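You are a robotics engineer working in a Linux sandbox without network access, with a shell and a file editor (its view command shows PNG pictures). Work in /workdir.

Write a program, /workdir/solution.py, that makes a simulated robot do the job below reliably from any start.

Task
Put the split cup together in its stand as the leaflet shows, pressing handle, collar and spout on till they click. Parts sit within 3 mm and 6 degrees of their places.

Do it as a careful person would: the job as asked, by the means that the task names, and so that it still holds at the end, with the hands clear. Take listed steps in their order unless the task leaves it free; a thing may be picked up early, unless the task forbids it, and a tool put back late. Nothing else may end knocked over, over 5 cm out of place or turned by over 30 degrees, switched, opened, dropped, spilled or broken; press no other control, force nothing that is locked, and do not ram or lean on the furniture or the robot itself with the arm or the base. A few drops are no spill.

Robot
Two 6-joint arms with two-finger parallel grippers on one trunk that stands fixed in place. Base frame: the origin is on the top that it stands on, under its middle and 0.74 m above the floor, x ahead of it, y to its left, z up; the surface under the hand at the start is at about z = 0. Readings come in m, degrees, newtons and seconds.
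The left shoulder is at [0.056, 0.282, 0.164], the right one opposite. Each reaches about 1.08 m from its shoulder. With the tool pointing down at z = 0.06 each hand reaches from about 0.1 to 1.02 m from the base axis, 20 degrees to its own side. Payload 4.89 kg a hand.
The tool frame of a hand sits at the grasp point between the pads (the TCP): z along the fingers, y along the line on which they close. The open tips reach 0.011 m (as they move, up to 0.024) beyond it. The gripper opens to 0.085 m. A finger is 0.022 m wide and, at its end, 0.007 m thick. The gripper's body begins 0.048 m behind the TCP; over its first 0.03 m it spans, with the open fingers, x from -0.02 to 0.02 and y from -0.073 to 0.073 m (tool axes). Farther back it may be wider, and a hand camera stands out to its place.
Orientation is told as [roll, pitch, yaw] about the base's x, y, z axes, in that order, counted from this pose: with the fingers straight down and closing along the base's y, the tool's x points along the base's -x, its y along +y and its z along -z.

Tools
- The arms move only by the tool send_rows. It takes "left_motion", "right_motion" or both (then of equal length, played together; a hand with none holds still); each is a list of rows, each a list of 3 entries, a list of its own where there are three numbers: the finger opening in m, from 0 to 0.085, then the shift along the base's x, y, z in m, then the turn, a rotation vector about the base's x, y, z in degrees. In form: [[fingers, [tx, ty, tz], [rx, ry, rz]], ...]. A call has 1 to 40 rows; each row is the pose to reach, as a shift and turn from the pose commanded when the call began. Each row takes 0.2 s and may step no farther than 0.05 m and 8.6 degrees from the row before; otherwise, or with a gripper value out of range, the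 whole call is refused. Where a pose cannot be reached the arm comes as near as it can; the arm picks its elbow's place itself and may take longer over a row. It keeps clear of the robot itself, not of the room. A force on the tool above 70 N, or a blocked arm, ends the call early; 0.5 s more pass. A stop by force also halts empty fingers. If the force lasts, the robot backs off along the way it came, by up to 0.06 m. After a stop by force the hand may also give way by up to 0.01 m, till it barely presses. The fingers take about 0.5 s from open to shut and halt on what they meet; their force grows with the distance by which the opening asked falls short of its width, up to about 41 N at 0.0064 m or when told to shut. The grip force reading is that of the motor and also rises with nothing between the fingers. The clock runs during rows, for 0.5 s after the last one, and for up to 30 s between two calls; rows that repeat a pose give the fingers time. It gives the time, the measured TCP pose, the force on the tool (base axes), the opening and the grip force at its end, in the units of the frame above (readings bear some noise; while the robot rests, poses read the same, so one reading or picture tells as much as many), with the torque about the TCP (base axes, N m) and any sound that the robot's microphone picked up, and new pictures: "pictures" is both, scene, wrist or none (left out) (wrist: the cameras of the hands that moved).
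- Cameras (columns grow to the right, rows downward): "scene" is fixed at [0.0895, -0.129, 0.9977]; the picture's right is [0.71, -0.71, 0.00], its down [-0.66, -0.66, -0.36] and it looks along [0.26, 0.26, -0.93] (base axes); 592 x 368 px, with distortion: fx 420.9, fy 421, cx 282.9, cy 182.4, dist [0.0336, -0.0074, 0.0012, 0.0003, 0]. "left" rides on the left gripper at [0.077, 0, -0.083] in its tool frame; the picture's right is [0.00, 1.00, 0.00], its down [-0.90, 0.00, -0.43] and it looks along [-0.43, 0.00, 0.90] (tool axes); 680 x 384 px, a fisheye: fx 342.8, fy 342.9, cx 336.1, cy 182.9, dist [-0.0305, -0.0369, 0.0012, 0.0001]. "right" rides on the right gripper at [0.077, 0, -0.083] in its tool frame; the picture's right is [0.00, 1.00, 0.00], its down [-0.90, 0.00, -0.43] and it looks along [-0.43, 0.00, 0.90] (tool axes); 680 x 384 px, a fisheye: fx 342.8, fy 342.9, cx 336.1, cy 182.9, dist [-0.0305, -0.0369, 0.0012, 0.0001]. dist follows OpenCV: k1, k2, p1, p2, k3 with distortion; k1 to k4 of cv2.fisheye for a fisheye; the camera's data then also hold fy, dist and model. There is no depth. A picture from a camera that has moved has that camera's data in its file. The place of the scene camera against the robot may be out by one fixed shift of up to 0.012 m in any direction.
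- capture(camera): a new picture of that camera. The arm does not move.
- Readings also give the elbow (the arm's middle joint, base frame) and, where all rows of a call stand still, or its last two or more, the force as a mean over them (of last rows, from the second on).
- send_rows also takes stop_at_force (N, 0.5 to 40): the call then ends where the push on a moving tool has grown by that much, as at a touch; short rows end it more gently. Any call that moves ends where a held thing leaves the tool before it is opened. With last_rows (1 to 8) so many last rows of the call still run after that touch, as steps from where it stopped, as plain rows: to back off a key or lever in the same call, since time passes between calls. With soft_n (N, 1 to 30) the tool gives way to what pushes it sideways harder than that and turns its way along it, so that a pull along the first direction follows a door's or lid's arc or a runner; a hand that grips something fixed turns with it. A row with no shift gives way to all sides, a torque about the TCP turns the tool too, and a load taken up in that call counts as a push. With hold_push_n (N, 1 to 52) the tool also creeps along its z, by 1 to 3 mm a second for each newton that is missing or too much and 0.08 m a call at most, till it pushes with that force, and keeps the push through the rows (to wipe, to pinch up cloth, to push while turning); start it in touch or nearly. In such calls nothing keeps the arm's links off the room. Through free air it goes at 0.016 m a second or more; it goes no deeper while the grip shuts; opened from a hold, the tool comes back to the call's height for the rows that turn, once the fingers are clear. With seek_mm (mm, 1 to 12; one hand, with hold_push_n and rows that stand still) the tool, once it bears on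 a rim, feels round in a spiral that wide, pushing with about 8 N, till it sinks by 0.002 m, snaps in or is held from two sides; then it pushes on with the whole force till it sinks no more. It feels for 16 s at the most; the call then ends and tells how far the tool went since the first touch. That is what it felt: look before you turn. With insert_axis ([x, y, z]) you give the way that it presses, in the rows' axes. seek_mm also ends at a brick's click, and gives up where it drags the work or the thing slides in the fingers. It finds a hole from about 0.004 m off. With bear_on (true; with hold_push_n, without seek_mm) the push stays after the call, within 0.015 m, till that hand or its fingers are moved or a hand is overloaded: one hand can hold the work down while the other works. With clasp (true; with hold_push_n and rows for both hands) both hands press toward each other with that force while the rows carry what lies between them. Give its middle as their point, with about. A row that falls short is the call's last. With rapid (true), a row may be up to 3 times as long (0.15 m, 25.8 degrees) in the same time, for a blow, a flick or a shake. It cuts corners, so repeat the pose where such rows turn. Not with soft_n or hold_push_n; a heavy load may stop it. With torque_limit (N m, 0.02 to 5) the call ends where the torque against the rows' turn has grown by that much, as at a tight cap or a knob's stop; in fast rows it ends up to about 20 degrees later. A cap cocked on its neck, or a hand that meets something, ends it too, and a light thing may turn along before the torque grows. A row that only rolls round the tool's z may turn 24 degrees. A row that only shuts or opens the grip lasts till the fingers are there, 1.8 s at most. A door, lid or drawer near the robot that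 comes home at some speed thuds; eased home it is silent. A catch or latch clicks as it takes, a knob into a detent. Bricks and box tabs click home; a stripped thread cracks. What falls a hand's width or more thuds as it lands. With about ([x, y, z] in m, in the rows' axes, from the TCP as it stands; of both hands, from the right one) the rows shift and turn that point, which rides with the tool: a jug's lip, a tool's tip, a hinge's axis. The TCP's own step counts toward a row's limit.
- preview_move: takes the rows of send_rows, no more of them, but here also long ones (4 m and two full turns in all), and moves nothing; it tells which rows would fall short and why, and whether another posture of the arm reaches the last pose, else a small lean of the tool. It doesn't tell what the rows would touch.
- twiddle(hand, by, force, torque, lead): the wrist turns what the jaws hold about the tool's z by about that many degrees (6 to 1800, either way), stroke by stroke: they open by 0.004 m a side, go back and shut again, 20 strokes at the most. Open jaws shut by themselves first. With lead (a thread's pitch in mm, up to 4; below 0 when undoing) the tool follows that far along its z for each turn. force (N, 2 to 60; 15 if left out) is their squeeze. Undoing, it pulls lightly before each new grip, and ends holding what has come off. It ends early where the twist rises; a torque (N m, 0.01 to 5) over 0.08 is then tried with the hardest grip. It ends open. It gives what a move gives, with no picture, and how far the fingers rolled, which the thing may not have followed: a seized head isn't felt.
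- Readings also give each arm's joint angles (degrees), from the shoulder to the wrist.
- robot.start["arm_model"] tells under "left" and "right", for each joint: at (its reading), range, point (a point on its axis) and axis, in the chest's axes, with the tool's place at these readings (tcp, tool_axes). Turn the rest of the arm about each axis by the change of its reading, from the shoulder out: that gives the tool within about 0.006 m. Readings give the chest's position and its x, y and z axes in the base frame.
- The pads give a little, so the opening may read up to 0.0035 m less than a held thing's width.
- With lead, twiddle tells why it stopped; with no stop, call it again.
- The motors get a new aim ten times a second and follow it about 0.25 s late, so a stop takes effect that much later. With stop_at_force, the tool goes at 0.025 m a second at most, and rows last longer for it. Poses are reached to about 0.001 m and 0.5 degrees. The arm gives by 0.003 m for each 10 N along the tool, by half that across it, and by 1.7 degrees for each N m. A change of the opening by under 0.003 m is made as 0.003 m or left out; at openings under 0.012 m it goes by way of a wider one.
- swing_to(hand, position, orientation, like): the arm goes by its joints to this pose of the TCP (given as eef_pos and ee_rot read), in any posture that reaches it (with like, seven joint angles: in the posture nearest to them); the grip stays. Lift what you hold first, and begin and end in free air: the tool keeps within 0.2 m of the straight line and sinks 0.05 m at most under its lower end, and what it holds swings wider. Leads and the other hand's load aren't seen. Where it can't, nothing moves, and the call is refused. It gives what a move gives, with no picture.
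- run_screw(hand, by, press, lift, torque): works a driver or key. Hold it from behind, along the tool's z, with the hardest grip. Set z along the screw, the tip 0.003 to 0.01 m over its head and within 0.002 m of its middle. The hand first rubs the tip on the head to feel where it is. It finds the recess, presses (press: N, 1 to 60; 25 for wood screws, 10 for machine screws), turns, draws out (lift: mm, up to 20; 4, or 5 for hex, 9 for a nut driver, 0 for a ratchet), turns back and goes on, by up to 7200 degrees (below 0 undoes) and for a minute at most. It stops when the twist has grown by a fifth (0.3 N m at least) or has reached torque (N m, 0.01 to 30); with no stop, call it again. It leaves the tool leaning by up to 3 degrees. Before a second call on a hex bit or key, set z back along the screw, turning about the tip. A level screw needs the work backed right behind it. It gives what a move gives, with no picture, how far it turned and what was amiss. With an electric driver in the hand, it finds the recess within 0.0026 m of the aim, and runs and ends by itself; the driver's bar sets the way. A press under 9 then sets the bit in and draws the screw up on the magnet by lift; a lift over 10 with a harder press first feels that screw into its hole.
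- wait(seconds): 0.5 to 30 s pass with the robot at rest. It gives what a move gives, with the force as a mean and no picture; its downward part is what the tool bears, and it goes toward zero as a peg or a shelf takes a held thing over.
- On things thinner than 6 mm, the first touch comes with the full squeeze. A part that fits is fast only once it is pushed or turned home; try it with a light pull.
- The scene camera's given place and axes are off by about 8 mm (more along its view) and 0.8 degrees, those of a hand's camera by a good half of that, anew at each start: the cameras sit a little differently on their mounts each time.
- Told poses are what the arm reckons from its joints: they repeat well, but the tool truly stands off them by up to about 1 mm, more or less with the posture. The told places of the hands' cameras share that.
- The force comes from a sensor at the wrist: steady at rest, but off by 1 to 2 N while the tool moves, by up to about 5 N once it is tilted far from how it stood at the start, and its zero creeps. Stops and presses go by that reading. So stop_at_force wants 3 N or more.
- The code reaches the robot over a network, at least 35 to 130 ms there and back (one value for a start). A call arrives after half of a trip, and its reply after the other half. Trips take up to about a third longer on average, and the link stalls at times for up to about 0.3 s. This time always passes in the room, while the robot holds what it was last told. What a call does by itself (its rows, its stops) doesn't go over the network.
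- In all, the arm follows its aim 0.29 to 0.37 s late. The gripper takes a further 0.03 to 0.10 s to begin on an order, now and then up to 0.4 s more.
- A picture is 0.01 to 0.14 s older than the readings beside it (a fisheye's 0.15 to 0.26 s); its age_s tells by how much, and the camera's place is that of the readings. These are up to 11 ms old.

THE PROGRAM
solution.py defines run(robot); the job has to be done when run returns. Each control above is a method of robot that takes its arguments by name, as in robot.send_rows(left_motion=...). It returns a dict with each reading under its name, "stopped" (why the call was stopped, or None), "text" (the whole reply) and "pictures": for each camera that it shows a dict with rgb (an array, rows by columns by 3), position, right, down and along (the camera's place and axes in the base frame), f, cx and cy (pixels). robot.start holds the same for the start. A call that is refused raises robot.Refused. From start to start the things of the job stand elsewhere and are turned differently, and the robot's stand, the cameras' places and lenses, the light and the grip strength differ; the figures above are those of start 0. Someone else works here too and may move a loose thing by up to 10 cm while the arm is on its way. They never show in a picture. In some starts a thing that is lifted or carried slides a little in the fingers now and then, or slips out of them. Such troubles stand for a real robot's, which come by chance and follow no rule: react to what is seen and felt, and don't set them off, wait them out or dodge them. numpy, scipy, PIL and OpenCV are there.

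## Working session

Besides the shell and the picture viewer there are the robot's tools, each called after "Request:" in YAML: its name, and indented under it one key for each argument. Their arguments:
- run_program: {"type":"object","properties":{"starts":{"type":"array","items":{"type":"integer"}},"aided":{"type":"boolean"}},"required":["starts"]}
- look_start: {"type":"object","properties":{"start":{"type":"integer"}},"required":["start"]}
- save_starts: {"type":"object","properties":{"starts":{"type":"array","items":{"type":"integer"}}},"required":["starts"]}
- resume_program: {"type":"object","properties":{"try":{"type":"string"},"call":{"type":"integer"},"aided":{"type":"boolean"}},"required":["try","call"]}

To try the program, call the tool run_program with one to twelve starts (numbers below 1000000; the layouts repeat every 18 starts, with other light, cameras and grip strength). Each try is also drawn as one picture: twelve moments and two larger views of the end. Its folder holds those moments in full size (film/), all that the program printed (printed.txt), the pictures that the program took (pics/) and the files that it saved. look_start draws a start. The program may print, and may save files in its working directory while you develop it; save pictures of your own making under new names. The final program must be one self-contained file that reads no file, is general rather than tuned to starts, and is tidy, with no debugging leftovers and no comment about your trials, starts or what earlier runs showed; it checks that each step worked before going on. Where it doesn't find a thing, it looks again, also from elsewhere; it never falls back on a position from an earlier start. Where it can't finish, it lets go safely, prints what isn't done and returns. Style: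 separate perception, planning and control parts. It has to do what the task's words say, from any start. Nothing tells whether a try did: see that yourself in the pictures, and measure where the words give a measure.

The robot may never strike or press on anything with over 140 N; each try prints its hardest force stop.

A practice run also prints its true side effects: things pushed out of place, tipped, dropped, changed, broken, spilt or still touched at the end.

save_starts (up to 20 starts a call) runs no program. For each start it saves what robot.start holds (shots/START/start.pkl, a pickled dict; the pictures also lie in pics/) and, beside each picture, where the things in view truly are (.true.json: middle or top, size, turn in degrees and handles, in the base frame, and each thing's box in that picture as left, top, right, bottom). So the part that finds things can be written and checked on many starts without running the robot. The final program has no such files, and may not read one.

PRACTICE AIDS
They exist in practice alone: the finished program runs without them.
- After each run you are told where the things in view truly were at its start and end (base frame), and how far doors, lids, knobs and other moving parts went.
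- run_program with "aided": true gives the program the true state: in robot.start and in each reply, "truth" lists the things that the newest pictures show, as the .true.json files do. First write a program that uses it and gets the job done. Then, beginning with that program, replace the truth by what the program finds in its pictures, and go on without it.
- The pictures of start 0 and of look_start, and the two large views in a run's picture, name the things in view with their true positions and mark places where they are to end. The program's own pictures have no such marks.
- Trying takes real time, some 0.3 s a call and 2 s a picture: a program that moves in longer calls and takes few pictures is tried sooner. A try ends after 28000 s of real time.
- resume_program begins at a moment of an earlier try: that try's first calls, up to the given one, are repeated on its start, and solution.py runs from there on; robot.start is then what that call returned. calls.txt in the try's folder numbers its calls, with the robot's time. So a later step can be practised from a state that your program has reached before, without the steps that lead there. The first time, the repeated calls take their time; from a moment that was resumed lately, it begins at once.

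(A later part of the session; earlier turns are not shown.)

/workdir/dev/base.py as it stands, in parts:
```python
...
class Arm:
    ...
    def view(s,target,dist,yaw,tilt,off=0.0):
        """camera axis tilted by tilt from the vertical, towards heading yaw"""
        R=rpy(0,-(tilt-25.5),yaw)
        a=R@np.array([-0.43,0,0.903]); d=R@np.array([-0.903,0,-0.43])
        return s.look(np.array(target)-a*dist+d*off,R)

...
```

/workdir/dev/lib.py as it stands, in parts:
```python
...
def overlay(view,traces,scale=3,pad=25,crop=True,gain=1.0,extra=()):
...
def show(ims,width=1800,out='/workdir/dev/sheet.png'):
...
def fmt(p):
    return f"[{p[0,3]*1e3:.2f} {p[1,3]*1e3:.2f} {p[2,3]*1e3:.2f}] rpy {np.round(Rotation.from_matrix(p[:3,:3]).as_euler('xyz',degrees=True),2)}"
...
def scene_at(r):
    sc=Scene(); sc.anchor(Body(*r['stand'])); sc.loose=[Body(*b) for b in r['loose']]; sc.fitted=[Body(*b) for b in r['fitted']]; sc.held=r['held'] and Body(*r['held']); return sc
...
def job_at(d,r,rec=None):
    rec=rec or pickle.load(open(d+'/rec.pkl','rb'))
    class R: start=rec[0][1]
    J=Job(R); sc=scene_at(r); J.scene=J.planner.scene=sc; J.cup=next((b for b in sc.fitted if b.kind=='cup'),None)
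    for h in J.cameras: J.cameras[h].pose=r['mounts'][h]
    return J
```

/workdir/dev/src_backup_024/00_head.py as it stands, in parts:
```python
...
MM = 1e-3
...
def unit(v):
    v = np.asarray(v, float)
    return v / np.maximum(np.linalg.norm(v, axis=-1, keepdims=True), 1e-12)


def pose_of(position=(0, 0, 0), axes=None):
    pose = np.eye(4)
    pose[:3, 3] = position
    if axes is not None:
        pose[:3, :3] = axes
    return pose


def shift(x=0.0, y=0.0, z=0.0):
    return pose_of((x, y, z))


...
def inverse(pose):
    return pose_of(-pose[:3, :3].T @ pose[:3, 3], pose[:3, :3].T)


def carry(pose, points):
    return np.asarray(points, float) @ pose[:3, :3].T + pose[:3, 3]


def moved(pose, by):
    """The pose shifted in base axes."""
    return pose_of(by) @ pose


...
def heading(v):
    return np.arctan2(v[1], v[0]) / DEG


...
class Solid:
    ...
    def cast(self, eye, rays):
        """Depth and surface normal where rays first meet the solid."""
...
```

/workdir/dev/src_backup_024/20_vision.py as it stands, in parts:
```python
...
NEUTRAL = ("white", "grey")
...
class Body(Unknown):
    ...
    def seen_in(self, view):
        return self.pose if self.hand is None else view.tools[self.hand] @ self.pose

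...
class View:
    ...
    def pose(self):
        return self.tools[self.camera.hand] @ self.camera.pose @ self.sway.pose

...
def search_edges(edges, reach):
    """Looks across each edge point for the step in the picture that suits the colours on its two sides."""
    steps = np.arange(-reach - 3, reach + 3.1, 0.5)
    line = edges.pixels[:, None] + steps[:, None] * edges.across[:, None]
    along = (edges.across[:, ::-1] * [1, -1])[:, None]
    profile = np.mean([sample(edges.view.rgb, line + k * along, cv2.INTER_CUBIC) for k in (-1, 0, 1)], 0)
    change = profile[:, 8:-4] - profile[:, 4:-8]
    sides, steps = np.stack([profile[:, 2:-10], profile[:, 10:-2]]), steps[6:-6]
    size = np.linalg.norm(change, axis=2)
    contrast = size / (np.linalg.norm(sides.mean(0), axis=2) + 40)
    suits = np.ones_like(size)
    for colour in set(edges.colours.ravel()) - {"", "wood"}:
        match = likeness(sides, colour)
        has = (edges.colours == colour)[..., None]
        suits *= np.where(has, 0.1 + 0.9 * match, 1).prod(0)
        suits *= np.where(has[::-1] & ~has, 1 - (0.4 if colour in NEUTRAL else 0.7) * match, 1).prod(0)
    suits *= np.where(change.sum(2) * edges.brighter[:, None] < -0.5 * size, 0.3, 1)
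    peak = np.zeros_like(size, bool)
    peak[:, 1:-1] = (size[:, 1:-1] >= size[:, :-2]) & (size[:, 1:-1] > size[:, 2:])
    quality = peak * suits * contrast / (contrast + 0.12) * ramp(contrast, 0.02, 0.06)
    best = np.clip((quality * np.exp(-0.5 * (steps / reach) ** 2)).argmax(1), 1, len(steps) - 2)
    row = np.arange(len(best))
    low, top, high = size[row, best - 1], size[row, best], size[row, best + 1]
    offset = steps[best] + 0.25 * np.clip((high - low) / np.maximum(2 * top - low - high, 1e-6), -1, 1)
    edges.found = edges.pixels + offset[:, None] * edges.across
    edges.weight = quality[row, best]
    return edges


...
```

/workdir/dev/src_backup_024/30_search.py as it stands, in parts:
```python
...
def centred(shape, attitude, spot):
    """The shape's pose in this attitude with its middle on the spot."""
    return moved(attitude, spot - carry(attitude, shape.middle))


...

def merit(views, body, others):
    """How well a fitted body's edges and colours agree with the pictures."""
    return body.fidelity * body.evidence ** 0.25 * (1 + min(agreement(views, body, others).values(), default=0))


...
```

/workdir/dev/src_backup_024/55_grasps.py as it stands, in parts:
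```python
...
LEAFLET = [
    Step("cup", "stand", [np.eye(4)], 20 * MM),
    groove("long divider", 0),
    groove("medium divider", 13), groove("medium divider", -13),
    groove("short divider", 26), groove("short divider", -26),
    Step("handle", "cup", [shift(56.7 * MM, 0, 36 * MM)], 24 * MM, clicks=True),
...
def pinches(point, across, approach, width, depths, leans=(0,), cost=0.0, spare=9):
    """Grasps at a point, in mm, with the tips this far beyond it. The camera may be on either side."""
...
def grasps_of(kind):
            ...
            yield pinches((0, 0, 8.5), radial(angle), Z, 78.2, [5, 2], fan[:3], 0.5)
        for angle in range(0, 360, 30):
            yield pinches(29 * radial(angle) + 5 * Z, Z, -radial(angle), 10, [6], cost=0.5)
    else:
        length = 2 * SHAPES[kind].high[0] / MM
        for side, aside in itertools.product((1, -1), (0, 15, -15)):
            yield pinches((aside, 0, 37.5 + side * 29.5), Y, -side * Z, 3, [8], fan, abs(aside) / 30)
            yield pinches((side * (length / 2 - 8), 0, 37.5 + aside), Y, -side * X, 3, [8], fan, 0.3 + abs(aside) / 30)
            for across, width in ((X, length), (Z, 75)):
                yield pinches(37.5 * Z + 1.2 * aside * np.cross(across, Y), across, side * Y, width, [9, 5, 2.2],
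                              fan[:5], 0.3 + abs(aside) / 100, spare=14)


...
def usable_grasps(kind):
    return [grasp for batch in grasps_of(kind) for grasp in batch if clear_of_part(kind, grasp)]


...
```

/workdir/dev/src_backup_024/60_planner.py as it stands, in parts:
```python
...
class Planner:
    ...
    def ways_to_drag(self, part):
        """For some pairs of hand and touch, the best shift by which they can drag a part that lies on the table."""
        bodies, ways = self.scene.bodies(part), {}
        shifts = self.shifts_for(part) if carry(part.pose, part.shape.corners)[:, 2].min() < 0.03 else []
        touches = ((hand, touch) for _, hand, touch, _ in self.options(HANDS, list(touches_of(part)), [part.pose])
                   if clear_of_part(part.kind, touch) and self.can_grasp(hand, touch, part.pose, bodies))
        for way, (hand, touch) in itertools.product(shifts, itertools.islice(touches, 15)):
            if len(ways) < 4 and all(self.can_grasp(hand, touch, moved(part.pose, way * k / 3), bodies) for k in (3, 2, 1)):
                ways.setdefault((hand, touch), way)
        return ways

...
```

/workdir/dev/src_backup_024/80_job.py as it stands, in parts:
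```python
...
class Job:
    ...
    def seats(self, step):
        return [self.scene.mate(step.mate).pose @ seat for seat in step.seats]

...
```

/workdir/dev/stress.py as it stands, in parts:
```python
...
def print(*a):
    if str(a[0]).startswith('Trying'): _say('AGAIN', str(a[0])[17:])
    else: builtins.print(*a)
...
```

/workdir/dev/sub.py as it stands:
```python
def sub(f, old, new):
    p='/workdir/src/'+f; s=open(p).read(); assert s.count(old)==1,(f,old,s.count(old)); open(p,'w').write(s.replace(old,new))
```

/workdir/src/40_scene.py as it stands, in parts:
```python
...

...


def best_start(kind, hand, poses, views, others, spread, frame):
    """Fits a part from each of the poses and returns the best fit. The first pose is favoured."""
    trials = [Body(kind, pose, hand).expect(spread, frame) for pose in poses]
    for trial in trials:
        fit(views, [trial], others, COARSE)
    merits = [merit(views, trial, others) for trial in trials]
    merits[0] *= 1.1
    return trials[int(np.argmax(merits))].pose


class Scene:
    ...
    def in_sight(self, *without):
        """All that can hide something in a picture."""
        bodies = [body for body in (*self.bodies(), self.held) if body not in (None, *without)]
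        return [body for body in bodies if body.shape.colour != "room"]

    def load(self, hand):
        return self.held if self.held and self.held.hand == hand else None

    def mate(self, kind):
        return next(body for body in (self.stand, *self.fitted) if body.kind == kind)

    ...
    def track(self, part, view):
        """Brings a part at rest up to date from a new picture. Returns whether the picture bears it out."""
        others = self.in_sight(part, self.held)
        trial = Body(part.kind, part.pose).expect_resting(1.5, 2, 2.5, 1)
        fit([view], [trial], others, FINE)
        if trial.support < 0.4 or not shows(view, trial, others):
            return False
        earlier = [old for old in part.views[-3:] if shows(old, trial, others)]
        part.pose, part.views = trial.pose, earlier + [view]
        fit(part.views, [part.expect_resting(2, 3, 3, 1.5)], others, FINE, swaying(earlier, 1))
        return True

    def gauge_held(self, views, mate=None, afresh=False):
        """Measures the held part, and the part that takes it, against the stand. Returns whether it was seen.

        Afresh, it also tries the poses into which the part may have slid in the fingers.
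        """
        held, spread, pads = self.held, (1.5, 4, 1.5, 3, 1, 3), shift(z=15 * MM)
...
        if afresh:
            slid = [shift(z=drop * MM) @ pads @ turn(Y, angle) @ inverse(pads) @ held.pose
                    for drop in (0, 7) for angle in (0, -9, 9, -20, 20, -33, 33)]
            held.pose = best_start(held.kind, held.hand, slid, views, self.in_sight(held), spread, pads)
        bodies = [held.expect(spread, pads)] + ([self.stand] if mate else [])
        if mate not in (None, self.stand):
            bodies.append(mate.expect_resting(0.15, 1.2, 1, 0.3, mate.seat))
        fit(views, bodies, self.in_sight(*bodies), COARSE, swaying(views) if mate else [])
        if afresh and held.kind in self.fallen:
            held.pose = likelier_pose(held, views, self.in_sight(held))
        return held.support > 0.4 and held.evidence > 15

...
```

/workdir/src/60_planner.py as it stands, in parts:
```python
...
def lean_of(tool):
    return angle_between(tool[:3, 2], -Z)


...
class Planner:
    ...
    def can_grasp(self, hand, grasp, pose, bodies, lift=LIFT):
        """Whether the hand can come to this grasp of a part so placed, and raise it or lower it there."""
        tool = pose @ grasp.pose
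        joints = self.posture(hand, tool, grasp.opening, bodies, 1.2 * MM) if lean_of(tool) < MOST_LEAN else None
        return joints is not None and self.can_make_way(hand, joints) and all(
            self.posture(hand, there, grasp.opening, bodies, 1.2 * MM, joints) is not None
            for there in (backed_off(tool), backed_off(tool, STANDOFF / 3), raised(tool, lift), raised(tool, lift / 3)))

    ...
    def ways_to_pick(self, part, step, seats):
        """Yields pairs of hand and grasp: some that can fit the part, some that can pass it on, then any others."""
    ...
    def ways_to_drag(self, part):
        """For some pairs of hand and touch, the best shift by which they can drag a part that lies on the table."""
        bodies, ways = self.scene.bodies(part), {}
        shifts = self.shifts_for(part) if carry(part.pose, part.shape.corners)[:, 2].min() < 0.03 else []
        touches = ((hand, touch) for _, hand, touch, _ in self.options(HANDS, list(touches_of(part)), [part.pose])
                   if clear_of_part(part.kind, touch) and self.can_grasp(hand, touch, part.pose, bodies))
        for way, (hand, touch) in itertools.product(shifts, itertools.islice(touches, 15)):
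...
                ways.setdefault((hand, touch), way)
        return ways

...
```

```bash
cd /workdir && diff -r src dev/src_backup_024 && echo same && cat > /tmp/e1.py <<'EOF'
exec(open('/workdir/dev/sub.py').read())
sub('40_scene.py','''def best_start(kind''','''def squared(plate):
    """A held plate's pose, turned flat against the pads and set midway between them."""
    axes = plate.pose[:3, :3]
    closing = max([*axes.T, *-axes.T], key=lambda axis: axis @ Y)
    attitude = pose_of(axes=Rotation.align_vectors([Y], [closing])[0].as_matrix() @ axes)
    return centred(plate.shape, attitude, plate.middle * [1, 0, 1])


def best_start(kind''')
sub('40_scene.py','''        held, spread, pads = self.held, (1.5, 4, 1.5, 3, 1, 3), shift(z=15 * MM)
''','''        held, spread, pads = self.held, (1.5, 4, 1.5, 3, 1, 3), shift(z=15 * MM)
        if "divider" in held.kind:
            held.pose, spread = squared(held), (0.6, 4, 0.3, 3, 0.6, 3)
''')
sub('60_planner.py','''            if len(ways) < 4 and all(self.can_grasp(hand, touch, moved(part.pose, way * k / 3), bodies) for k in (3, 2, 1)):
''','''            stages = (moved(part.pose, way * k / 3) for k in (3, 2, 1))
            if len(ways) < 4 and all(self.can_grasp(hand, touch, pose, bodies) for pose in stages):
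''')
EOF
python3 /tmp/e1.py && cat > dev/m.py <<'EOF'
exec(open('/workdir/dev/lib.py').read())
np.set_printoptions(precision=2,linewidth=200)
rec,cams,V=load('/tmp/r61')
for k,r in rec:
    if k=='gauge_held' and all(a[1] in V for a in r['args'][0]) and r['args'][1] is not None:
        vs=[V[a[1]] for a in r['args'][0]]; sc=scene_at(r); mate=sc.mate('cup'); mate.seat=sc.stand.pose
        if 'short' not in sc.held.kind: continue
        ok=sc.gauge_held(vs,mate,r['args'][2]); p=sc.held.seen_in(vs[0]); m=carry(p,sc.held.shape.middle)
        T=[t for v in vs for t in v.truth if t['name']==sc.held.kind]; t=min(T,key=lambda t:np.linalg.norm(t['centre']-m))
        print(vs[0].name,ok,'%.2f'%sc.held.support,fmt(sc.held.pose),'err',(m-t['centre'])/MM,'yaw %.1f'%heading(p[:3,0]),t['yaw'],t['tilt'],'mate',fmt(inverse(sc.stand.pose)@mate.pose))
EOF
OMP_NUM_THREADS=1 timeout 500 python3 dev/m.py | head -30
```

```text
sameTraceback (most recent call last):
  File "/workdir/dev/m.py", line 6, in <module>
    vs=[V[a[1]] for a in r['args'][0]]; sc=scene_at(r); mate=sc.mate('cup'); mate.seat=sc.stand.pose
                                                             ~~~~~~~^^^^^^^
  File "sol", line 918, in mate
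StopIteration
```

```bash
cd /workdir && sed -i "s/sc=scene_at(r); mate=sc.mate('cup'); mate.seat=sc.stand.pose/sc=scene_at(r)/; s/        if 'short' not in sc.held.kind: continue/        if 'short' not in sc.held.kind: continue\n        mate=sc.mate('cup'); mate.seat=sc.stand.pose/" dev/m.py && OMP_NUM_THREADS=1 timeout 500 python3 dev/m.py | head -30
```

```text
v131l True 0.61 [-13.82 -0.09 81.83] rpy [ 179.83   -1.09 -179.94] err [-0.52 -1.01  1.01] yaw 90.4 90.0 0 mate [-0.00 -0.73 -0.14] rpy [ 0.04 -0.04  0.87]
v133l True 0.43 [-14.03 -0.05 82.44] rpy [ 179.92   -0.94 -180.  ] err [ 0.21 -1.1   0.14] yaw 91.0 91.0 1 mate [0.01 -0.71 -0.22] rpy [ 0.06 -0.05  0.86]
v163l True 0.53 [-1.98 0.43 83.93] rpy [ 179.81   -0.28 -179.79] err [ 0.59 -0.26  0.47] yaw -89.5 -89.0 180 mate [-0.13 -0.42 -0.00] rpy [ 0.02 -0.04  1.11]
v165l True 0.42 [-1.39 0.42 83.87] rpy [-179.87   -0.59 -179.93] err [0.28 0.26 0.36] yaw -87.5 -87.0 180 mate [-0.24 -0.51 -0.01] rpy [ 0.02 -0.02  0.88]
v167l False 0.38 [-1.88 0.49 84.10] rpy [-179.93   -0.47 -179.91] err [0.01 0.16 0.33] yaw -87.5 -87.0 180 mate [-0.22 -0.55 -0.03] rpy [ 0.04 -0.03  0.91]
v169l True 0.47 [-1.48 0.40 83.66] rpy [-179.95   -0.33 -179.9 ] err [0.33 0.26 0.46] yaw -87.0 -87.0 180 mate [-0.25 -0.46 -0.04] rpy [ 0.02 -0.03  1.02]
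v171l True 0.43 [-1.63 0.43 84.10] rpy [-179.97   -0.54 -179.9 ] err [ 0.68  0.27 -0.27] yaw -87.0 -87.0 180 mate [-0.20 -0.60 -0.03] rpy [ 0.03 -0.02  0.86]
v173l False 0.39 [-1.61 0.55 83.92] rpy [-179.82   -0.48 -179.92] err [0.42 0.23 0.3 ] yaw -86.6 -86.0 180 mate [-0.19 -0.49 -0.02] rpy [ 0.03 -0.01  1.  ]
v625l True 0.44 [-1.07 0.37 83.95] rpy [ 179.98   -0.65 -179.9 ] err [-0.14  0.37  0.57] yaw -86.8 -87.0 180 mate [-0.13 -0.61 0.01] rpy [ 0.02 -0.03  1.08]
v627l True 0.43 [-0.78 0.46 83.87] rpy [ 179.97   -0.63 -179.91] err [ 0.76  0.69 -0.35] yaw -86.3 -86.0 180 mate [-0.13 -0.58 0.00] rpy [ 0.03 -0.02  1.16]
v629l True 0.41 [-0.70 0.34 85.79] rpy [ 179.99   -1.04 -179.92] err [0.64 0.27 4.83] yaw -86.3 -86.0 180 mate [-0.18 -0.55 0.03] rpy [ 0.02 -0.05  1.08]
v629l True 0.41 [-0.59 0.37 89.85] rpy [-179.91   -0.99 -179.87] err [0.61 0.36 0.77] yaw -86.3 -86.0 180 mate [-0.17 -0.51 0.03] rpy [ 0.02 -0.05  1.08]
v631l True 0.45 [-0.78 0.48 91.42] rpy [179.91  -0.39 179.97] err [ 0.61  0.59 -1.29] yaw -86.2 -86.0 179 mate [-0.09 -0.66 -0.08] rpy [-0.03  0.01  1.05]
v633l True 0.52 [-0.22 0.37 91.74] rpy [-179.97   -0.65 -180.  ] err [-0.24  1.   -1.23] yaw -89.4 -89.0 180 mate [-0.10 -0.64 -0.04] rpy [-0.    0.02  0.87]
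```

```bash
cd /workdir && cat > /tmp/e2.py <<'EOF'
exec(open('/workdir/dev/sub.py').read())
sub('20_vision.py','''        suits *= np.where(has, 0.1 + 0.9 * match, 1).prod(0)
''','''        least = 0.45 if colour in NEUTRAL and edges.body.shape.colour not in NEUTRAL else 0.1
        suits *= np.where(has, least + (1 - least) * match, 1).prod(0)
''')
sub('20_vision.py','''    """Looks across each edge point for the step in the picture that suits the colours on its two sides."""
''','''    """Looks across each edge point for the step in the picture that suits the colours on its two sides.

    Little is asked of white or grey beside a coloured part, as that part shades and tints it.
    """
''')
EOF
python3 /tmp/e2.py; OMP_NUM_THREADS=1 timeout 500 python3 dev/m.py | head -30
```

```text
v131l True 0.74 [-13.80 -0.08 81.83] rpy [ 179.85   -1.1  -179.93] err [-0.52 -1.02  1.01] yaw 90.4 90.0 0 mate [-0.00 -0.73 -0.14] rpy [ 0.04 -0.04  0.87]
v133l True 0.68 [-14.01 -0.07 82.38] rpy [ 179.9    -0.95 -179.99] err [ 0.22 -1.12  0.2 ] yaw 91.0 91.0 1 mate [0.01 -0.72 -0.22] rpy [ 0.06 -0.05  0.87]
v163l True 0.81 [-1.94 0.42 83.94] rpy [ 179.84   -0.23 -179.79] err [ 0.56 -0.18  0.46] yaw -89.5 -89.0 180 mate [-0.12 -0.43 0.00] rpy [ 0.02 -0.04  1.11]
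v165l True 0.75 [-1.36 0.40 84.03] rpy [-179.88   -0.57 -179.93] err [0.27 0.31 0.19] yaw -87.5 -87.0 180 mate [-0.22 -0.52 -0.01] rpy [ 0.02 -0.02  0.86]
v167l True 0.72 [-1.84 0.47 84.28] rpy [-179.92   -0.5  -179.91] err [-0.02  0.18  0.15] yaw -87.5 -87.0 180 mate [-0.22 -0.55 -0.02] rpy [ 0.04 -0.03  0.9 ]
v169l True 0.78 [-1.51 0.41 83.95] rpy [-179.93   -0.23 -179.89] err [0.32 0.29 0.17] yaw -87.0 -87.0 180 mate [-0.24 -0.47 -0.04] rpy [ 0.02 -0.03  1.02]
v171l True 0.74 [-1.63 0.50 84.16] rpy [-179.91   -0.49 -179.89] err [ 0.72  0.3  -0.34] yaw -87.0 -87.0 180 mate [-0.20 -0.60 -0.03] rpy [ 0.03 -0.02  0.86]
v173l True 0.71 [-1.62 0.55 84.26] rpy [-179.87   -0.42 -179.92] err [ 0.46  0.26 -0.04] yaw -86.6 -86.0 180 mate [-0.19 -0.49 -0.02] rpy [ 0.03 -0.01  1.01]
v625l True 0.73 [-1.06 0.40 84.06] rpy [-179.98   -0.62 -179.89] err [-0.13  0.4   0.46] yaw -86.8 -87.0 180 mate [-0.14 -0.61 0.01] rpy [ 0.02 -0.03  1.08]
v627l True 0.74 [-0.78 0.45 83.98] rpy [-179.97   -0.54 -179.92] err [ 0.7   0.75 -0.46] yaw -86.3 -86.0 180 mate [-0.13 -0.56 0.00] rpy [ 0.03 -0.02  1.17]
v629l True 0.66 [-0.60 0.34 88.65] rpy [-179.96   -0.99 -179.94] err [0.62 0.36 1.96] yaw -86.3 -86.0 180 mate [-0.17 -0.55 0.04] rpy [ 0.02 -0.05  1.07]
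v629l True 0.74 [-0.55 0.32 90.21] rpy [-179.99   -1.02 -179.86] err [0.62 0.37 0.4 ] yaw -86.3 -86.0 180 mate [-0.17 -0.53 0.04] rpy [ 0.02 -0.05  1.08]
v631l True 0.76 [-0.64 0.55 91.44] rpy [179.92  -0.44 179.89] err [ 0.67  0.71 -1.31] yaw -86.1 -86.0 179 mate [-0.10 -0.65 -0.08] rpy [-0.03  0.01  1.05]
v633l True 0.80 [-0.18 0.39 91.70] rpy [-179.96   -0.67 -179.99] err [-0.23  1.02 -1.19] yaw -89.4 -89.0 180 mate [-0.10 -0.63 -0.04] rpy [-0.    0.02  0.88]
```

```bash
cd /workdir && export OMP_NUM_THREADS=1 && (nohup python3 dev/reg.py gauge_placed,track,gauge_held 'runs/018_*' 'runs/019_*' > /tmp/reg_after.txt 2>&1 &) ; grep -n "DROP 12" runs/024_start62/log.txt; awk '/^DROP 12/{f=1} f' runs/024_start62/log.txt | grep -v '^  #' | cut -c1-260 | head -70
```

```text
527:DROP 12 short divider [376.2 37.0 166.5] rpy [  4.8 -17.7  66.5]
DROP 12 short divider [376.2 37.0 166.5] rpy [  4.8 -17.7  66.5]
MISHAP staged
AGAIN staged.
FIND v[116, 117, 118] 5.1s short divider ['short divider [381.3 17.0 23.6] rpy [  10.3   -0.  -132.4] sup 0.84 ev 166 vs truth [0.3 0.5 0.5] tilt 10']
MISHAP there is no way to take the short divider
PLAN short divider 0.1s ('left', 'grasp', '[16.9 6.7 104.7] rpy [-176.8   15.2 -106.5]', 'w', 0.0, 'lean 25')
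TRACK v119 False short divider [381.3 17.0 23.6] rpy [  10.3   -0.  -132.4] sup 0.84 ev 166 vs truth [0.3 0.5 0.5] tilt 10
MISHAP the short divider is not seen where it was
AGAIN the short divider is not seen where it was.
FIND v[120, 121, 122] 5.7s short divider ['short divider [381.2 17.1 23.7] rpy [  10.3    0.  -132.5] sup 0.82 ev 162 vs truth [0.2 0.6 0.6] tilt 10']
MISHAP there is no way to take the short divider
PLAN short divider 0.1s ('left', 'grasp', '[16.9 6.7 104.7] rpy [-176.8   15.2 -106.4]', 'w', 0.0, 'lean 25')
TRACK v123 False short divider [381.2 17.1 23.7] rpy [  10.3    0.  -132.5] sup 0.82 ev 162 vs truth [0.2 0.6 0.6] tilt 10
MISHAP the short divider is not seen where it was
AGAIN the short divider is not seen where it was.
FIND v[124, 125, 126] 5.6s short divider ['short divider [381.2 17.2 23.7] rpy [  10.2    0.1 -132.6] sup 0.82 ev 163 vs truth [0.3 0.7 0.6] tilt 10']
MISHAP there is no way to take the short divider
PLAN short divider 0.1s ('left', 'grasp', '[16.9 6.7 104.8] rpy [-176.8   15.2 -106.2]', 'w', 0.0, 'lean 25')
TRACK v127 False short divider [381.2 17.2 23.7] rpy [  10.2    0.1 -132.6] sup 0.82 ev 163 vs truth [0.3 0.7 0.6] tilt 10
MISHAP the short divider is not seen where it was
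AGAIN the short divider is not seen where it was.
FIND v[128, 129, 130] 5.5s short divider ['short divider [381.4 16.8 23.6] rpy [  10.3   -0.  -132.4] sup 0.82 ev 165 vs truth [0.4 0.4 0.5] tilt 10']
MISHAP there is no way to take the short divider
PLAN short divider 0.1s ('left', 'grasp', '[16.9 6.7 104.7] rpy [-176.8   15.1 -106.5]', 'w', 0.0, 'lean 25')
TRACK v131 False short divider [381.4 16.8 23.6] rpy [  10.3   -0.  -132.4] sup 0.82 ev 165 vs truth [0.4 0.4 0.5] tilt 10
MISHAP the short divider is not seen where it was
AGAIN the short divider is not seen where it was.
FIND v[132, 133, 134] 7.0s short divider ['short divider [381.1 17.1 23.7] rpy [  10.2    0.2 -132.3] sup 0.81 ev 161 vs truth [0.2 0.5 0.6] tilt 10']
MISHAP there is no way to take the short divider
PLAN short divider 0.1s ('left', 'grasp', '[16.8 6.7 104.8] rpy [-176.6   15.3 -106.5]', 'w', 0.0, 'lean 25')
TRACK v135 False short divider [381.1 17.1 23.7] rpy [  10.2    0.2 -132.3] sup 0.81 ev 161 vs truth [0.2 0.5 0.6] tilt 10
MISHAP the short divider is not seen where it was
AGAIN the short divider is not seen where it was.
FIND v[136, 137, 138] 5.6s short divider ['short divider [370.9 25.9 97.8] rpy [169.8  -0.7  47.8] sup 0.78 ev 156 vs truth [0.1 0.7 0.9] tilt 10']
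MISHAP there is no way to take the short divider
MISHAP there is no way to take the short divider
AGAIN there is no way to take the short divider.
FIND v[139, 140, 141] 5.9s short divider ['short divider [371.3 25.9 97.6] rpy [169.7  -0.3  47.3] sup 0.80 ev 161 vs truth [0.3 0.4 0.7] tilt 10']
MISHAP there is no way to take the short divider
MISHAP there is no way to take the short divider
AGAIN there is no way to take the short divider.
FIND v[142, 143, 144] 7.4s short divider ['short divider [381.6 17.3 23.9] rpy [  10.3    0.5 -132.5] sup 0.79 ev 158 vs truth [0.5 0.6 0.8] tilt 10']
MISHAP there is no way to take the short divider
PLAN short divider 0.1s ('left', 'grasp', '[16.5 6.7 104.7] rpy [-176.3   15.3 -106.1]', 'w', 0.0, 'lean 25')
TRACK v145 False short divider [381.6 17.3 23.9] rpy [  10.3    0.5 -132.5] sup 0.79 ev 158 vs truth [0.5 0.6 0.8] tilt 10
MISHAP the short divider is not seen where it was
AGAIN the short divider is not seen where it was.
FIND v[146, 147, 148] 8.0s short divider ['short divider [371.2 25.9 97.6] rpy [169.6  -0.3  47.4] sup 0.77 ev 153 vs truth [0.3 0.5 0.7] tilt 10']
MISHAP there is no way to take the short divider
MISHAP there is no way to take the short divider
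AGAIN there is no way to take the short divider.
FIND v[149, 150, 151] 5.9s short divider ['short divider [371.2 25.9 97.7] rpy [169.7  -0.5  47.5] sup 0.80 ev 160 vs truth [0.4 0.6 0.8] tilt 10']
MISHAP there is no way to take the short divider
MISHAP there is no way to take the short divider
AGAIN there is no way to take the short divider.
FIND v[152, 153, 154] 6.3s short divider ['short divider [371.5 25.9 97.5] rpy [169.8   0.   47.4] sup 0.83 ev 167 vs truth [0.4 0.4 0.5] tilt 10']
MISHAP there is no way to take the short divider
MISHAP there is no way to take the short divider
AGAIN there is no way to take the short divider.
FIND v[155, 156, 157] 7.0s short divider ['short divider [381.5 17.1 23.8] rpy [  10.3    0.4 -132.3] sup 0.75 ev 148 vs truth [0.3 0.4 0.7] tilt 10']
MISHAP there is no way to take the short divider
PLAN short divider 0.1s ('left', 'grasp', '[16.6 6.7 104.7] rpy [-176.4   15.2 -106.4]', 'w', 0.0, 'lean 25')
TRACK v158 False short divider [381.5 17.1 23.8] rpy [  10.3    0.4 -132.3] sup 0.75 ev 148 vs truth [0.3 0.4 0.7] tilt 10
MISHAP the short divider is not seen where it was
AGAIN the short divider is not seen where it was.
FIND v[159, 160, 161] 6.4s short divider ['short divider [371.3 25.9 97.5] rpy [169.8   0.1  47.6] sup 0.69 ev 138 vs truth [0.2 0.4 0.6] tilt 10']
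MISHAP there is no way to take the short divider
MISHAP there is no way to take the short divider
AGAIN there is no way to take the short divider.
FIND v[162, 163, 164] 11.5s short divider ['short divider [381.3 16.7 23.6] rpy [  10.3   -0.1 -132.3] sup 0.80 ev 158 vs truth [0.3 0.3 0.5] tilt 10']
```

```bash
cd /workdir && cat dev/sheet.py; cat dev/pk.py; cat > dev/m.py <<'EOF'
exec(open('/workdir/dev/lib.py').read())
rec,cams,V=load('runs/024_start62')
show([overlay(V[n],[],1.3,crop=False) for n in (116,117,118,119)])
pickle.dump([r for r in rec if r[0]!='view' or r[1]['n'] in (0,1,116,117,118,119)],open('/tmp/r62.pkl','wb'))
EOF
OMP_NUM_THREADS=1 python3 dev/m.py; mkdir -p /tmp/r62; mv /tmp/r62.pkl /tmp/r62/rec.pkl
```

```text
# python3 dev/sheet.py RUNDIR scale n1 n2 ...
import sys,glob,cv2,numpy as np
d,sc=sys.argv[1],float(sys.argv[2]); ims=[]
for n in sys.argv[3:]:
    f=glob.glob(f'{d}/pics/{int(n):03d}_*.png')[0]; im=cv2.resize(cv2.imread(f),None,fx=sc,fy=sc,interpolation=cv2.INTER_AREA); cv2.putText(im,f.split('/')[-1][:-4],(3,14),0,0.5,(255,255,0),1); ims.append(im)
k=max(1,1400//ims[0].shape[1]); ims+=[0*ims[0]]*(-len(ims)%k)
cv2.imwrite('/workdir/dev/sheet.png',np.vstack([np.hstack(ims[i:i+k]) for i in range(0,len(ims),k)]))
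# why can't a dropped part be picked: python3 dev/pk.py MODE seeds
import sys; A=sys.argv[1:]; sys.argv=sys.argv[:1]
exec(open('/workdir/dev/emu.py').read())
import builtins
ATTEMPTS=3
_w=Planner.ways_to_pick
def w(P,part,step,seats):
    n=0
    for x in _w(P,part,step,seats): n+=1; yield x
    if getattr(P,'said',0): return
    P.said=1; bodies=P.scene.bodies(part); picks=P.options(HANDS,usable_grasps(part.kind),[part.pose]); C=Counter()
    for _,h,g,_ in picks:
        tool=part.pose@g.pose; j=P.arms[h].solve(tool)
        if j is None: C[h,'reach']+=1; continue
        c=clearances(hand_bodies(tool,g.opening),bodies)
        if c.min()<1.2*MM: C[h,'hand-'+bodies[c.argmin()].kind]+=1; continue
        if P.link_gaps(h,j,bodies).min()<SLACK: C[h,'link']+=1; continue
        if not P.can_grasp(h,g,part.pose,bodies):
            r='lean' if lean_of(tool)>=MOST_LEAN else 'way' if not P.can_make_way(h,j) else None
            for nm,t in (('back',backed_off(tool)),('back3',backed_off(tool,STANDOFF/3)),('up',raised(tool,LIFT)),('up3',raised(tool,LIFT/3))):
                q=P.arms[h].solve(t,j); c=clearances(hand_bodies(t,g.opening),bodies)
                r=r or (nm+'-reach' if q is None else nm+'-'+bodies[c.argmin()].kind if c.min()<1.2*MM else nm+'-link' if P.link_gaps(h,q,bodies).min()<SLACK else None)
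            C[h,r]+=1; continue
        C[h,'ok']+=1
        if C[h,'ok']<=3: C[h,'HO']+=bool(next(P.handovers(h,g,step,seats,bodies),None))
    builtins.print('   ways',n,dict(C),file=sys.stderr)
Planner.ways_to_pick=w
for n in map(int,A[1:]): trial(n%18,A[0],n)
```

View /workdir/dev/sheet.png

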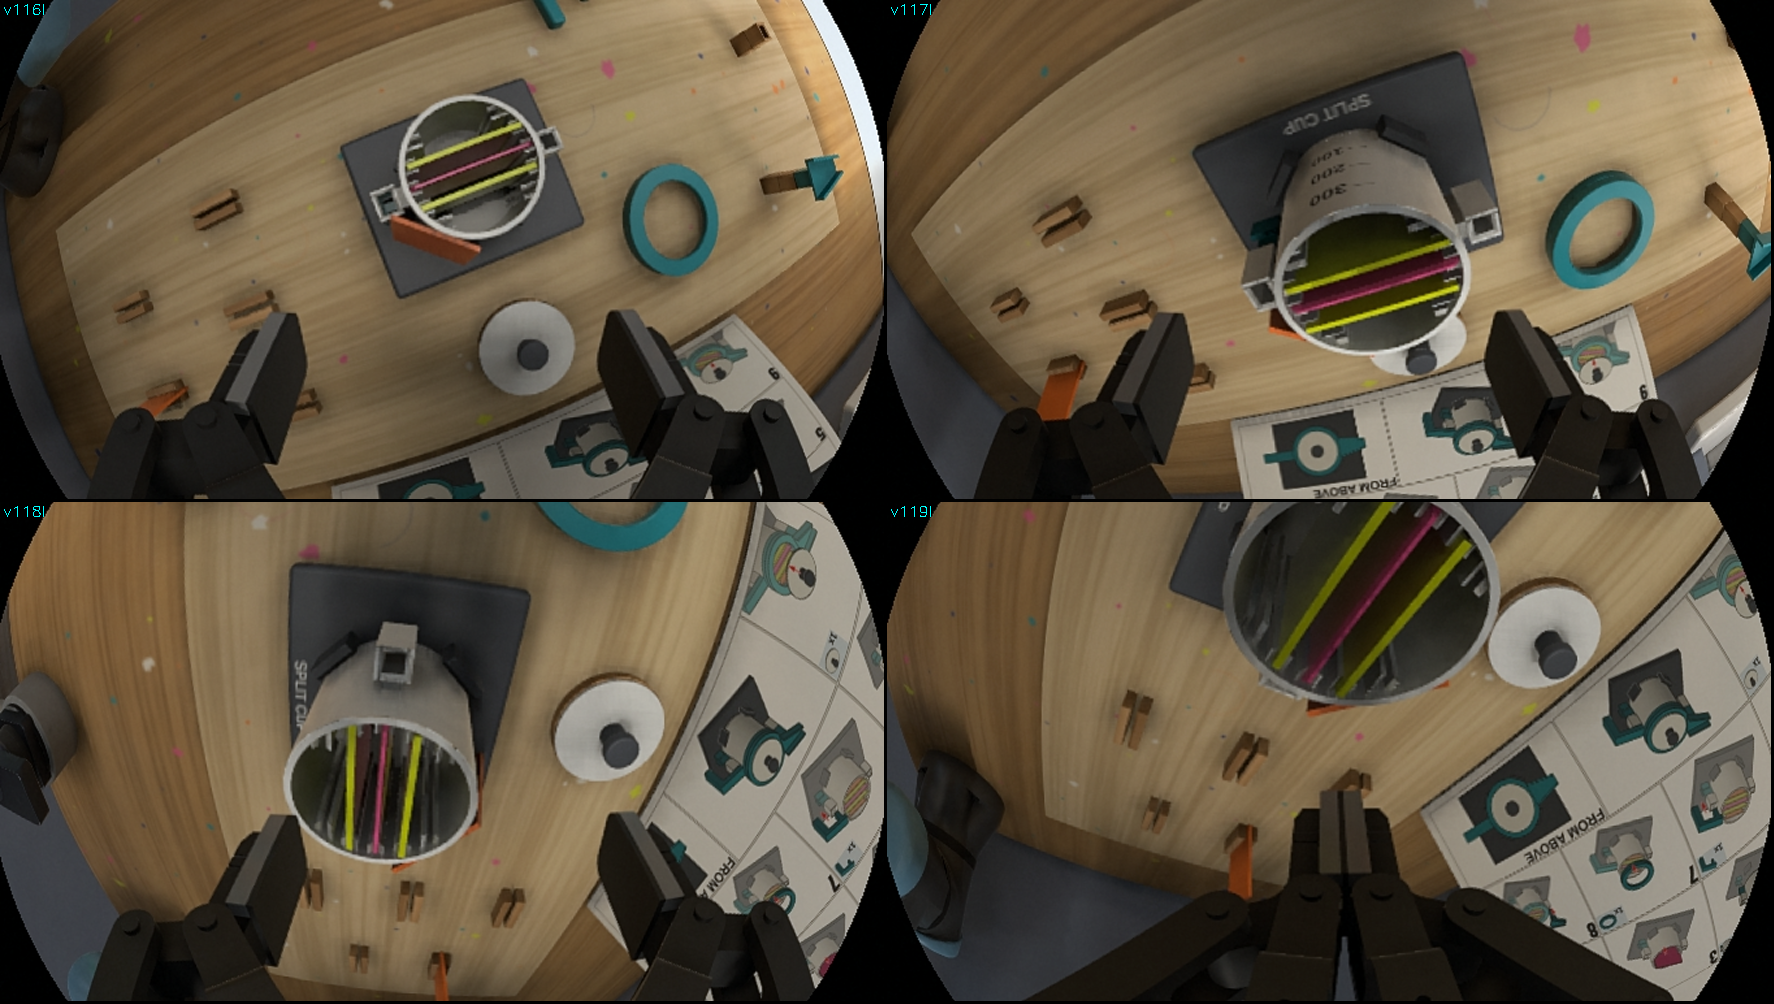

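```bash
cd /workdir && cat > /tmp/e3.py <<'EOF'
exec(open('/workdir/dev/sub.py').read())
sub('55_grasps.py','''            for across, width in ((X, length), (Z, 75)):
                yield pinches(37.5 * Z + 1.2 * aside * np.cross(across, Y), across, side * Y, width, [9, 5, 2.2],
                              fan[:5], 0.3 + abs(aside) / 100, spare=14)
''','''            for across, width, height in ((X, length, 75), (Z, 75, length)):
                outward = side * np.cross(across, Y)
                yield pinches(37.5 * Z + 1.2 * aside * outward, across, side * Y, width, [9, 5, 2.2], fan[:5],
                              0.3 + abs(aside) / 100, spare=14)
                yield pinches(37.5 * Z + (height / 2 - 7) * outward + aside / 3 * Y, across, -outward, width, [6], fan,
                              1.5 + abs(aside) / 100)
''')
sub('30_search.py','''def merit(views''','''def hidden(view, body, others):
    """Whether other things would hide nearly all of the body."""
    points = carry(body.seen_in(view), body.shape.flesh)
    return np.mean(view.cast(unit(points - view.eye), [body, *others, *view.grippers])[3] == 0) < 0.15


def merit(views''')
sub('40_scene.py','''        """Brings a part at rest up to date from a new picture. Returns whether the picture bears it out."""
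        others = self.in_sight(part, self.held)
''','''        """Brings a part at rest up to date from a new picture. Returns False if that shows it isn't there."""
        others = self.in_sight(part, self.held)
        if hidden(view, part, others):
            return True
''')
EOF
python3 /tmp/e3.py; cat > dev/m.py <<'EOF'
exec(open('/workdir/dev/lib.py').read())
import time
rec,cams,V=load('/tmp/r62')
for k,r in rec:
    if k=='track' and r['args'][1][1]==119:
        J=job_at('/tmp/r62',r,rec); sc=J.scene; part=sc.loose[-1]; print(part.kind,fmt(part.pose))
        print('hidden',hidden(V[119],part,sc.in_sight(part)))
        step=LEAFLET[len(sc.fitted)]; t=time.process_time(); print(len(usable_grasps(part.kind)),time.process_time()-t)
        for h,g in itertools.islice(J.planner.ways_to_pick(part,step,J.seats(step)),6):
            print(h,fmt(g.pose),g.width,'lean %.0f'%lean_of(part.pose@g.pose),'%.1fs'%(time.process_time()-t))
EOF
OMP_NUM_THREADS=1 python3 dev/m.py
```

```text
short divider [381.26 17.00 23.63] rpy [  10.28   -0.02 -132.36]
hidden True
696 0.556392543
left [0.00 5.00 82.00] rpy [180.   0. -90.] 0.056 lean 10 0.9s
left [0.00 8.62 81.52] rpy [180. -15. -90.] 0.056 lean 5 1.0s
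left [0.00 12.00 80.12] rpy [180. -30. -90.] 0.056 lean 20 1.1s
left [0.00 8.62 81.52] rpy [180. -15. -90.] 0.056 lean 5 1.2s
left [0.00 5.00 82.00] rpy [180.   0. -90.] 0.056 lean 10 1.3s
left [0.00 12.00 80.12] rpy [180. -30. -90.] 0.056 lean 20 1.4s
```

```bash
cd /workdir && awk '/^DROP 6 /{f=1} /^DROP 7 /{f=0} f' runs/024_start61/log.txt | grep -v '^  #' | grep -v '^WATCH\|^ROUTE' | cut -c1-250 | head -70
```

```text
DROP 6 medium divider [348.9 -47.0 140.1] rpy [  14.6  -13.5 -112.4]
MISHAP staged
AGAIN staged.
FIND v[49, 50, 51] 13.0s medium divider ['medium divider [430.4 22.7 14.6] rpy [ 81.8  -6.2 157.5] sup 0.86 ev 371 vs truth [ 0.1 -0.2 -0.1] tilt 97']
PLAN medium divider 1.0s ('left', 'grasp', '[18.0 9.9 37.5] rpy [90.  0.  0.]', 'w', 75.0, 'lean 10')
TRACK v52 True medium divider [429.8 23.2 14.7] rpy [ 81.9  -6.4 158. ] sup 0.81 ev 502 vs truth [-0.7  0.4 -0. ] tilt 97
HANDOVER
PLAN medium divider 0.4s ('right', 'grasp', '[-15.0 0.0 -8.3] rpy [  0.   0. 180.]', 'w', 3.0, 'lean 48')
HELD v[53, 54] True medium divider [-55.7 -0.9 18.1] rpy [-96.3   0.1 -89.9] sup 0.82 ev 206 vs truth [ 0.2 -0.7  0.3] tilt 48 at [405.5 20.4 212.3] rpy [ 108.9  -42.  -107.4] mate None 0.9s
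MISHAP the medium divider has turned in the fingers
AGAIN the medium divider has turned in the fingers.
HANDOVER
PLAN medium divider 0.1s ('right', 'grasp', '[0.0 0.0 83.3] rpy [180.   0. 180.]', 'w', 3.0, 'lean 46')
HELD v[55, 56] True medium divider [-17.8 38.0 13.7] rpy [ -90.2   -5.3 -180. ] sup 0.71 ev 139 vs truth [-0.7 -0.3  0.1] tilt 70 at [314.1 -25.2 244.2] rpy [61.7 43.5 69.5] mate None 0.9s
MISHAP the medium divider has turned in the fingers
AGAIN the medium divider has turned in the fingers.
HANDOVER
PLAN medium divider 0.1s ('right', 'grasp', '[15.0 0.0 83.3] rpy [180.   0.   0.]', 'w', 3.0, 'lean 48')
HELD v[57, 58] True medium divider [18.4 -1.0 10.4] rpy [-83.9  -0.1  90.2] sup 0.73 ev 166 vs truth [ 0.2 -1.4  0.5] tilt 48 at [316.0 -25.6 247.3] rpy [70.7 42.  72.3] mate None 0.9s
MISHAP the medium divider has turned in the fingers
AGAIN the medium divider has turned in the fingers.
HANDOVER
PLAN medium divider 0.1s ('right', 'grasp', '[0.0 0.0 -8.3] rpy [0. 0. 0.]', 'w', 3.0, 'lean 46')
HELD v[59, 60] True medium divider [-17.5 -36.9 13.2] rpy [-89.8   5.4   0.1] sup 0.76 ev 148 vs truth [-1.3  0.2  0.5] tilt 70 at [402.8 24.3 217.5] rpy [ 118.7  -43.9 -110.4] mate None 1.7s
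MISHAP the medium divider has turned in the fingers
AGAIN the medium divider has turned in the fingers.
HANDOVER
PLAN medium divider 0.1s ('right', 'grasp', '[-15.0 0.0 83.3] rpy [180.   0. 180.]', 'w', 3.0, 'lean 49')
HELD v[61, 62] True medium divider [-17.9 -36.9 16.2] rpy [-90.3   9.6  -0.2] sup 0.85 ev 191 vs truth [-0.3 -0.3  0.8] tilt 131 at [360.4 -2.0 227.9] rpy [ 41.4 -27.9   7.9] mate None 1.9s
TRACK v63 True medium divider [360.0 -1.0 227.4] rpy [ 41.7 -29.    7.7] sup 0.83 ev 83 vs truth [-1.1  0.4 -0.1] tilt 131
SEAT [305.8 -40.7 27.1] rpy [ 0. -0. 90.] lean 0
```

```bash
cd /workdir && awk '/^DROP 7 /{f=1} /^DROP 8 /{f=0} f' runs/024_start63/log.txt | grep -v '^  #' | grep -v '^WATCH\|^ROUTE' | cut -c1-250 | head -50
```

```text
DROP 7 medium divider [356.1 12.8 182.5] rpy [ 3.5 34.8 82.3]
MISHAP staged
AGAIN staged.
FIND v[69, 70, 71] 7.0s medium divider ['medium divider [492.9 45.1 24.6] rpy [-96.8   8.   99. ] sup 0.94 ev 432 vs truth [ 0.2 -0.4  2.3] tilt 85']
PLAN medium divider 0.6s ('left', 'grasp', '[0.0 -10.2 34.8] rpy [  0. -75. -90.]', 'w', np.float64(73.0), 'lean 12')
TRACK v72 True medium divider [491.4 45.6 23.6] rpy [-96.6   7.6  99. ] sup 0.94 ev 548 vs truth [-1.3  0.2  1.4] tilt 85
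HANDOVER
PLAN medium divider 0.1s ('right', 'grasp', '[0.0 0.0 -8.3] rpy [  0.   0. 180.]', 'w', 3.0, 'lean 42')
HELD v[73, 74] True medium divider [0.2 -36.5 14.6] rpy [ 89.8  15.1 179.9] sup 0.51 ev 104 vs truth [ 2.1 -0.5 -2. ] tilt 43 at [336.8 20.7 186.4] rpy [ -59.5  -48.3 -114.1] mate None 1.3s
MISHAP the medium divider has turned in the fingers
AGAIN the medium divider has turned in the fingers.
HANDOVER
MISHAP there is no way to pass the medium divider to the other hand
AGAIN there is no way to pass the medium divider to the other hand.
FIND v[75, 76, 77] 6.5s medium divider ['medium divider [350.5 124.9 11.2] rpy [-89.9  -0.4   9.2] sup 0.99 ev 386 vs truth [0.5 1.  0.3] tilt 90']
PLAN medium divider 0.5s ('left', 'grasp', '[0.0 -13.4 37.5] rpy [-90. -90.   0.]', 'w', np.float64(73.0), 'lean 0')
TRACK v78 True medium divider [350.7 125.5 10.7] rpy [-89.9  -0.5   9.2] sup 0.97 ev 581 vs truth [ 0.7  1.5 -0.2] tilt 90
HANDOVER
MISHAP the right arm did not get through (stopped in row 10 (left hand): the held thing left the tool; the commanded pose is now the measured one)
AGAIN the right arm did not get through (stopped in row 10 (left hand): the held thing left the tool; the commanded pose is now the measured one).
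FIND v[79, 80, 81] 8.2s medium divider ['medium divider [447.6 10.5 21.3] rpy [ 87.8   4.  -29.9] sup 0.82 ev 236 vs truth [ 0.1 -0.1 -0.2] tilt 93']
PLAN medium divider 0.8s ('left', 'grasp', '[18.0 5.9 37.5] rpy [ -90.    0. -180.]', 'w', 75.0, 'lean 5')
TRACK v82 True medium divider [446.9 11.2 21.7] rpy [ 87.7   4.7 -30.1] sup 0.84 ev 352 vs truth [-0.8  0.8  0.2] tilt 93
HANDOVER
PLAN medium divider 0.1s ('right', 'grasp', '[-19.2 0.0 82.8] rpy [180.  15. 180.]', 'w', 3.0, 'lean 48')
HELD v[83, 84] True medium divider [18.9 38.4 6.5] rpy [-89.9  -0.6 179.6] sup 0.73 ev 166 vs truth [-1.3  0.  -1. ] tilt 137 at [359.4 0.7 228.7] rpy [42.9 -6.9 10.4] mate None 1.0s
TRACK v85 True medium divider [360.2 -0.0 228.4] rpy [42.9 -7.1  8.7] sup 0.55 ev 55 vs truth [-1.2 -0.8 -1.3] tilt 137
SEAT [356.3 9.9 27.1] rpy [ 0.1  0.  90.5] lean 15
HELD v[86, 87] True medium divider [2.8 -0.2 84.5] rpy [-180.   -16.2 -179.5] sup 0.72 ev 158 vs truth [ 0.4 -0.6  0.3] tilt 179 at [356.2 9.6 118.8] rpy [ 0.4  1.2 90.1] mate [343.3 10.4 23.1] rpy [ -0.   -0.  -89.6] 0.77 2.7s
HELD v[88, 89] True medium divider [2.3 0.0 84.3] rpy [-179.7  -16.1 -179.8] sup 0.67 ev 148 vs truth [0.2 0.2 0.4] tilt 180 at [356.0 11.4 109.9] rpy [ 0.4 -0.3 90.8] mate [343.2 10.4 23.1] rpy [ -0.1  -0.  -89.6] 0.77 0.5s
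LOWER medium divider True height 19.8
PLACED v[90, 91] True medium divider [356.0 10.2 27.2] rpy [  0.2  -1.1 -91.3] sup 0.59 ev 73 vs truth [ 0.9  0.9 -0.3] tilt 180
PLAN medium divider 0.3s ('right', 'grasp', '[0.0 0.0 83.3] rpy [180.   0. 180.]', 'w', 3.0, 'lean 2')
TRACK v92 True medium divider [374.0 -190.9 8.3] rpy [ 2.4 -0.2 90.1] sup 0.79 ev 408 vs truth [-0.4 -1.  -1.2] tilt 5
SEAT [330.2 10.3 27.1] rpy [ 0.1  0.  90.4] lean 0
```

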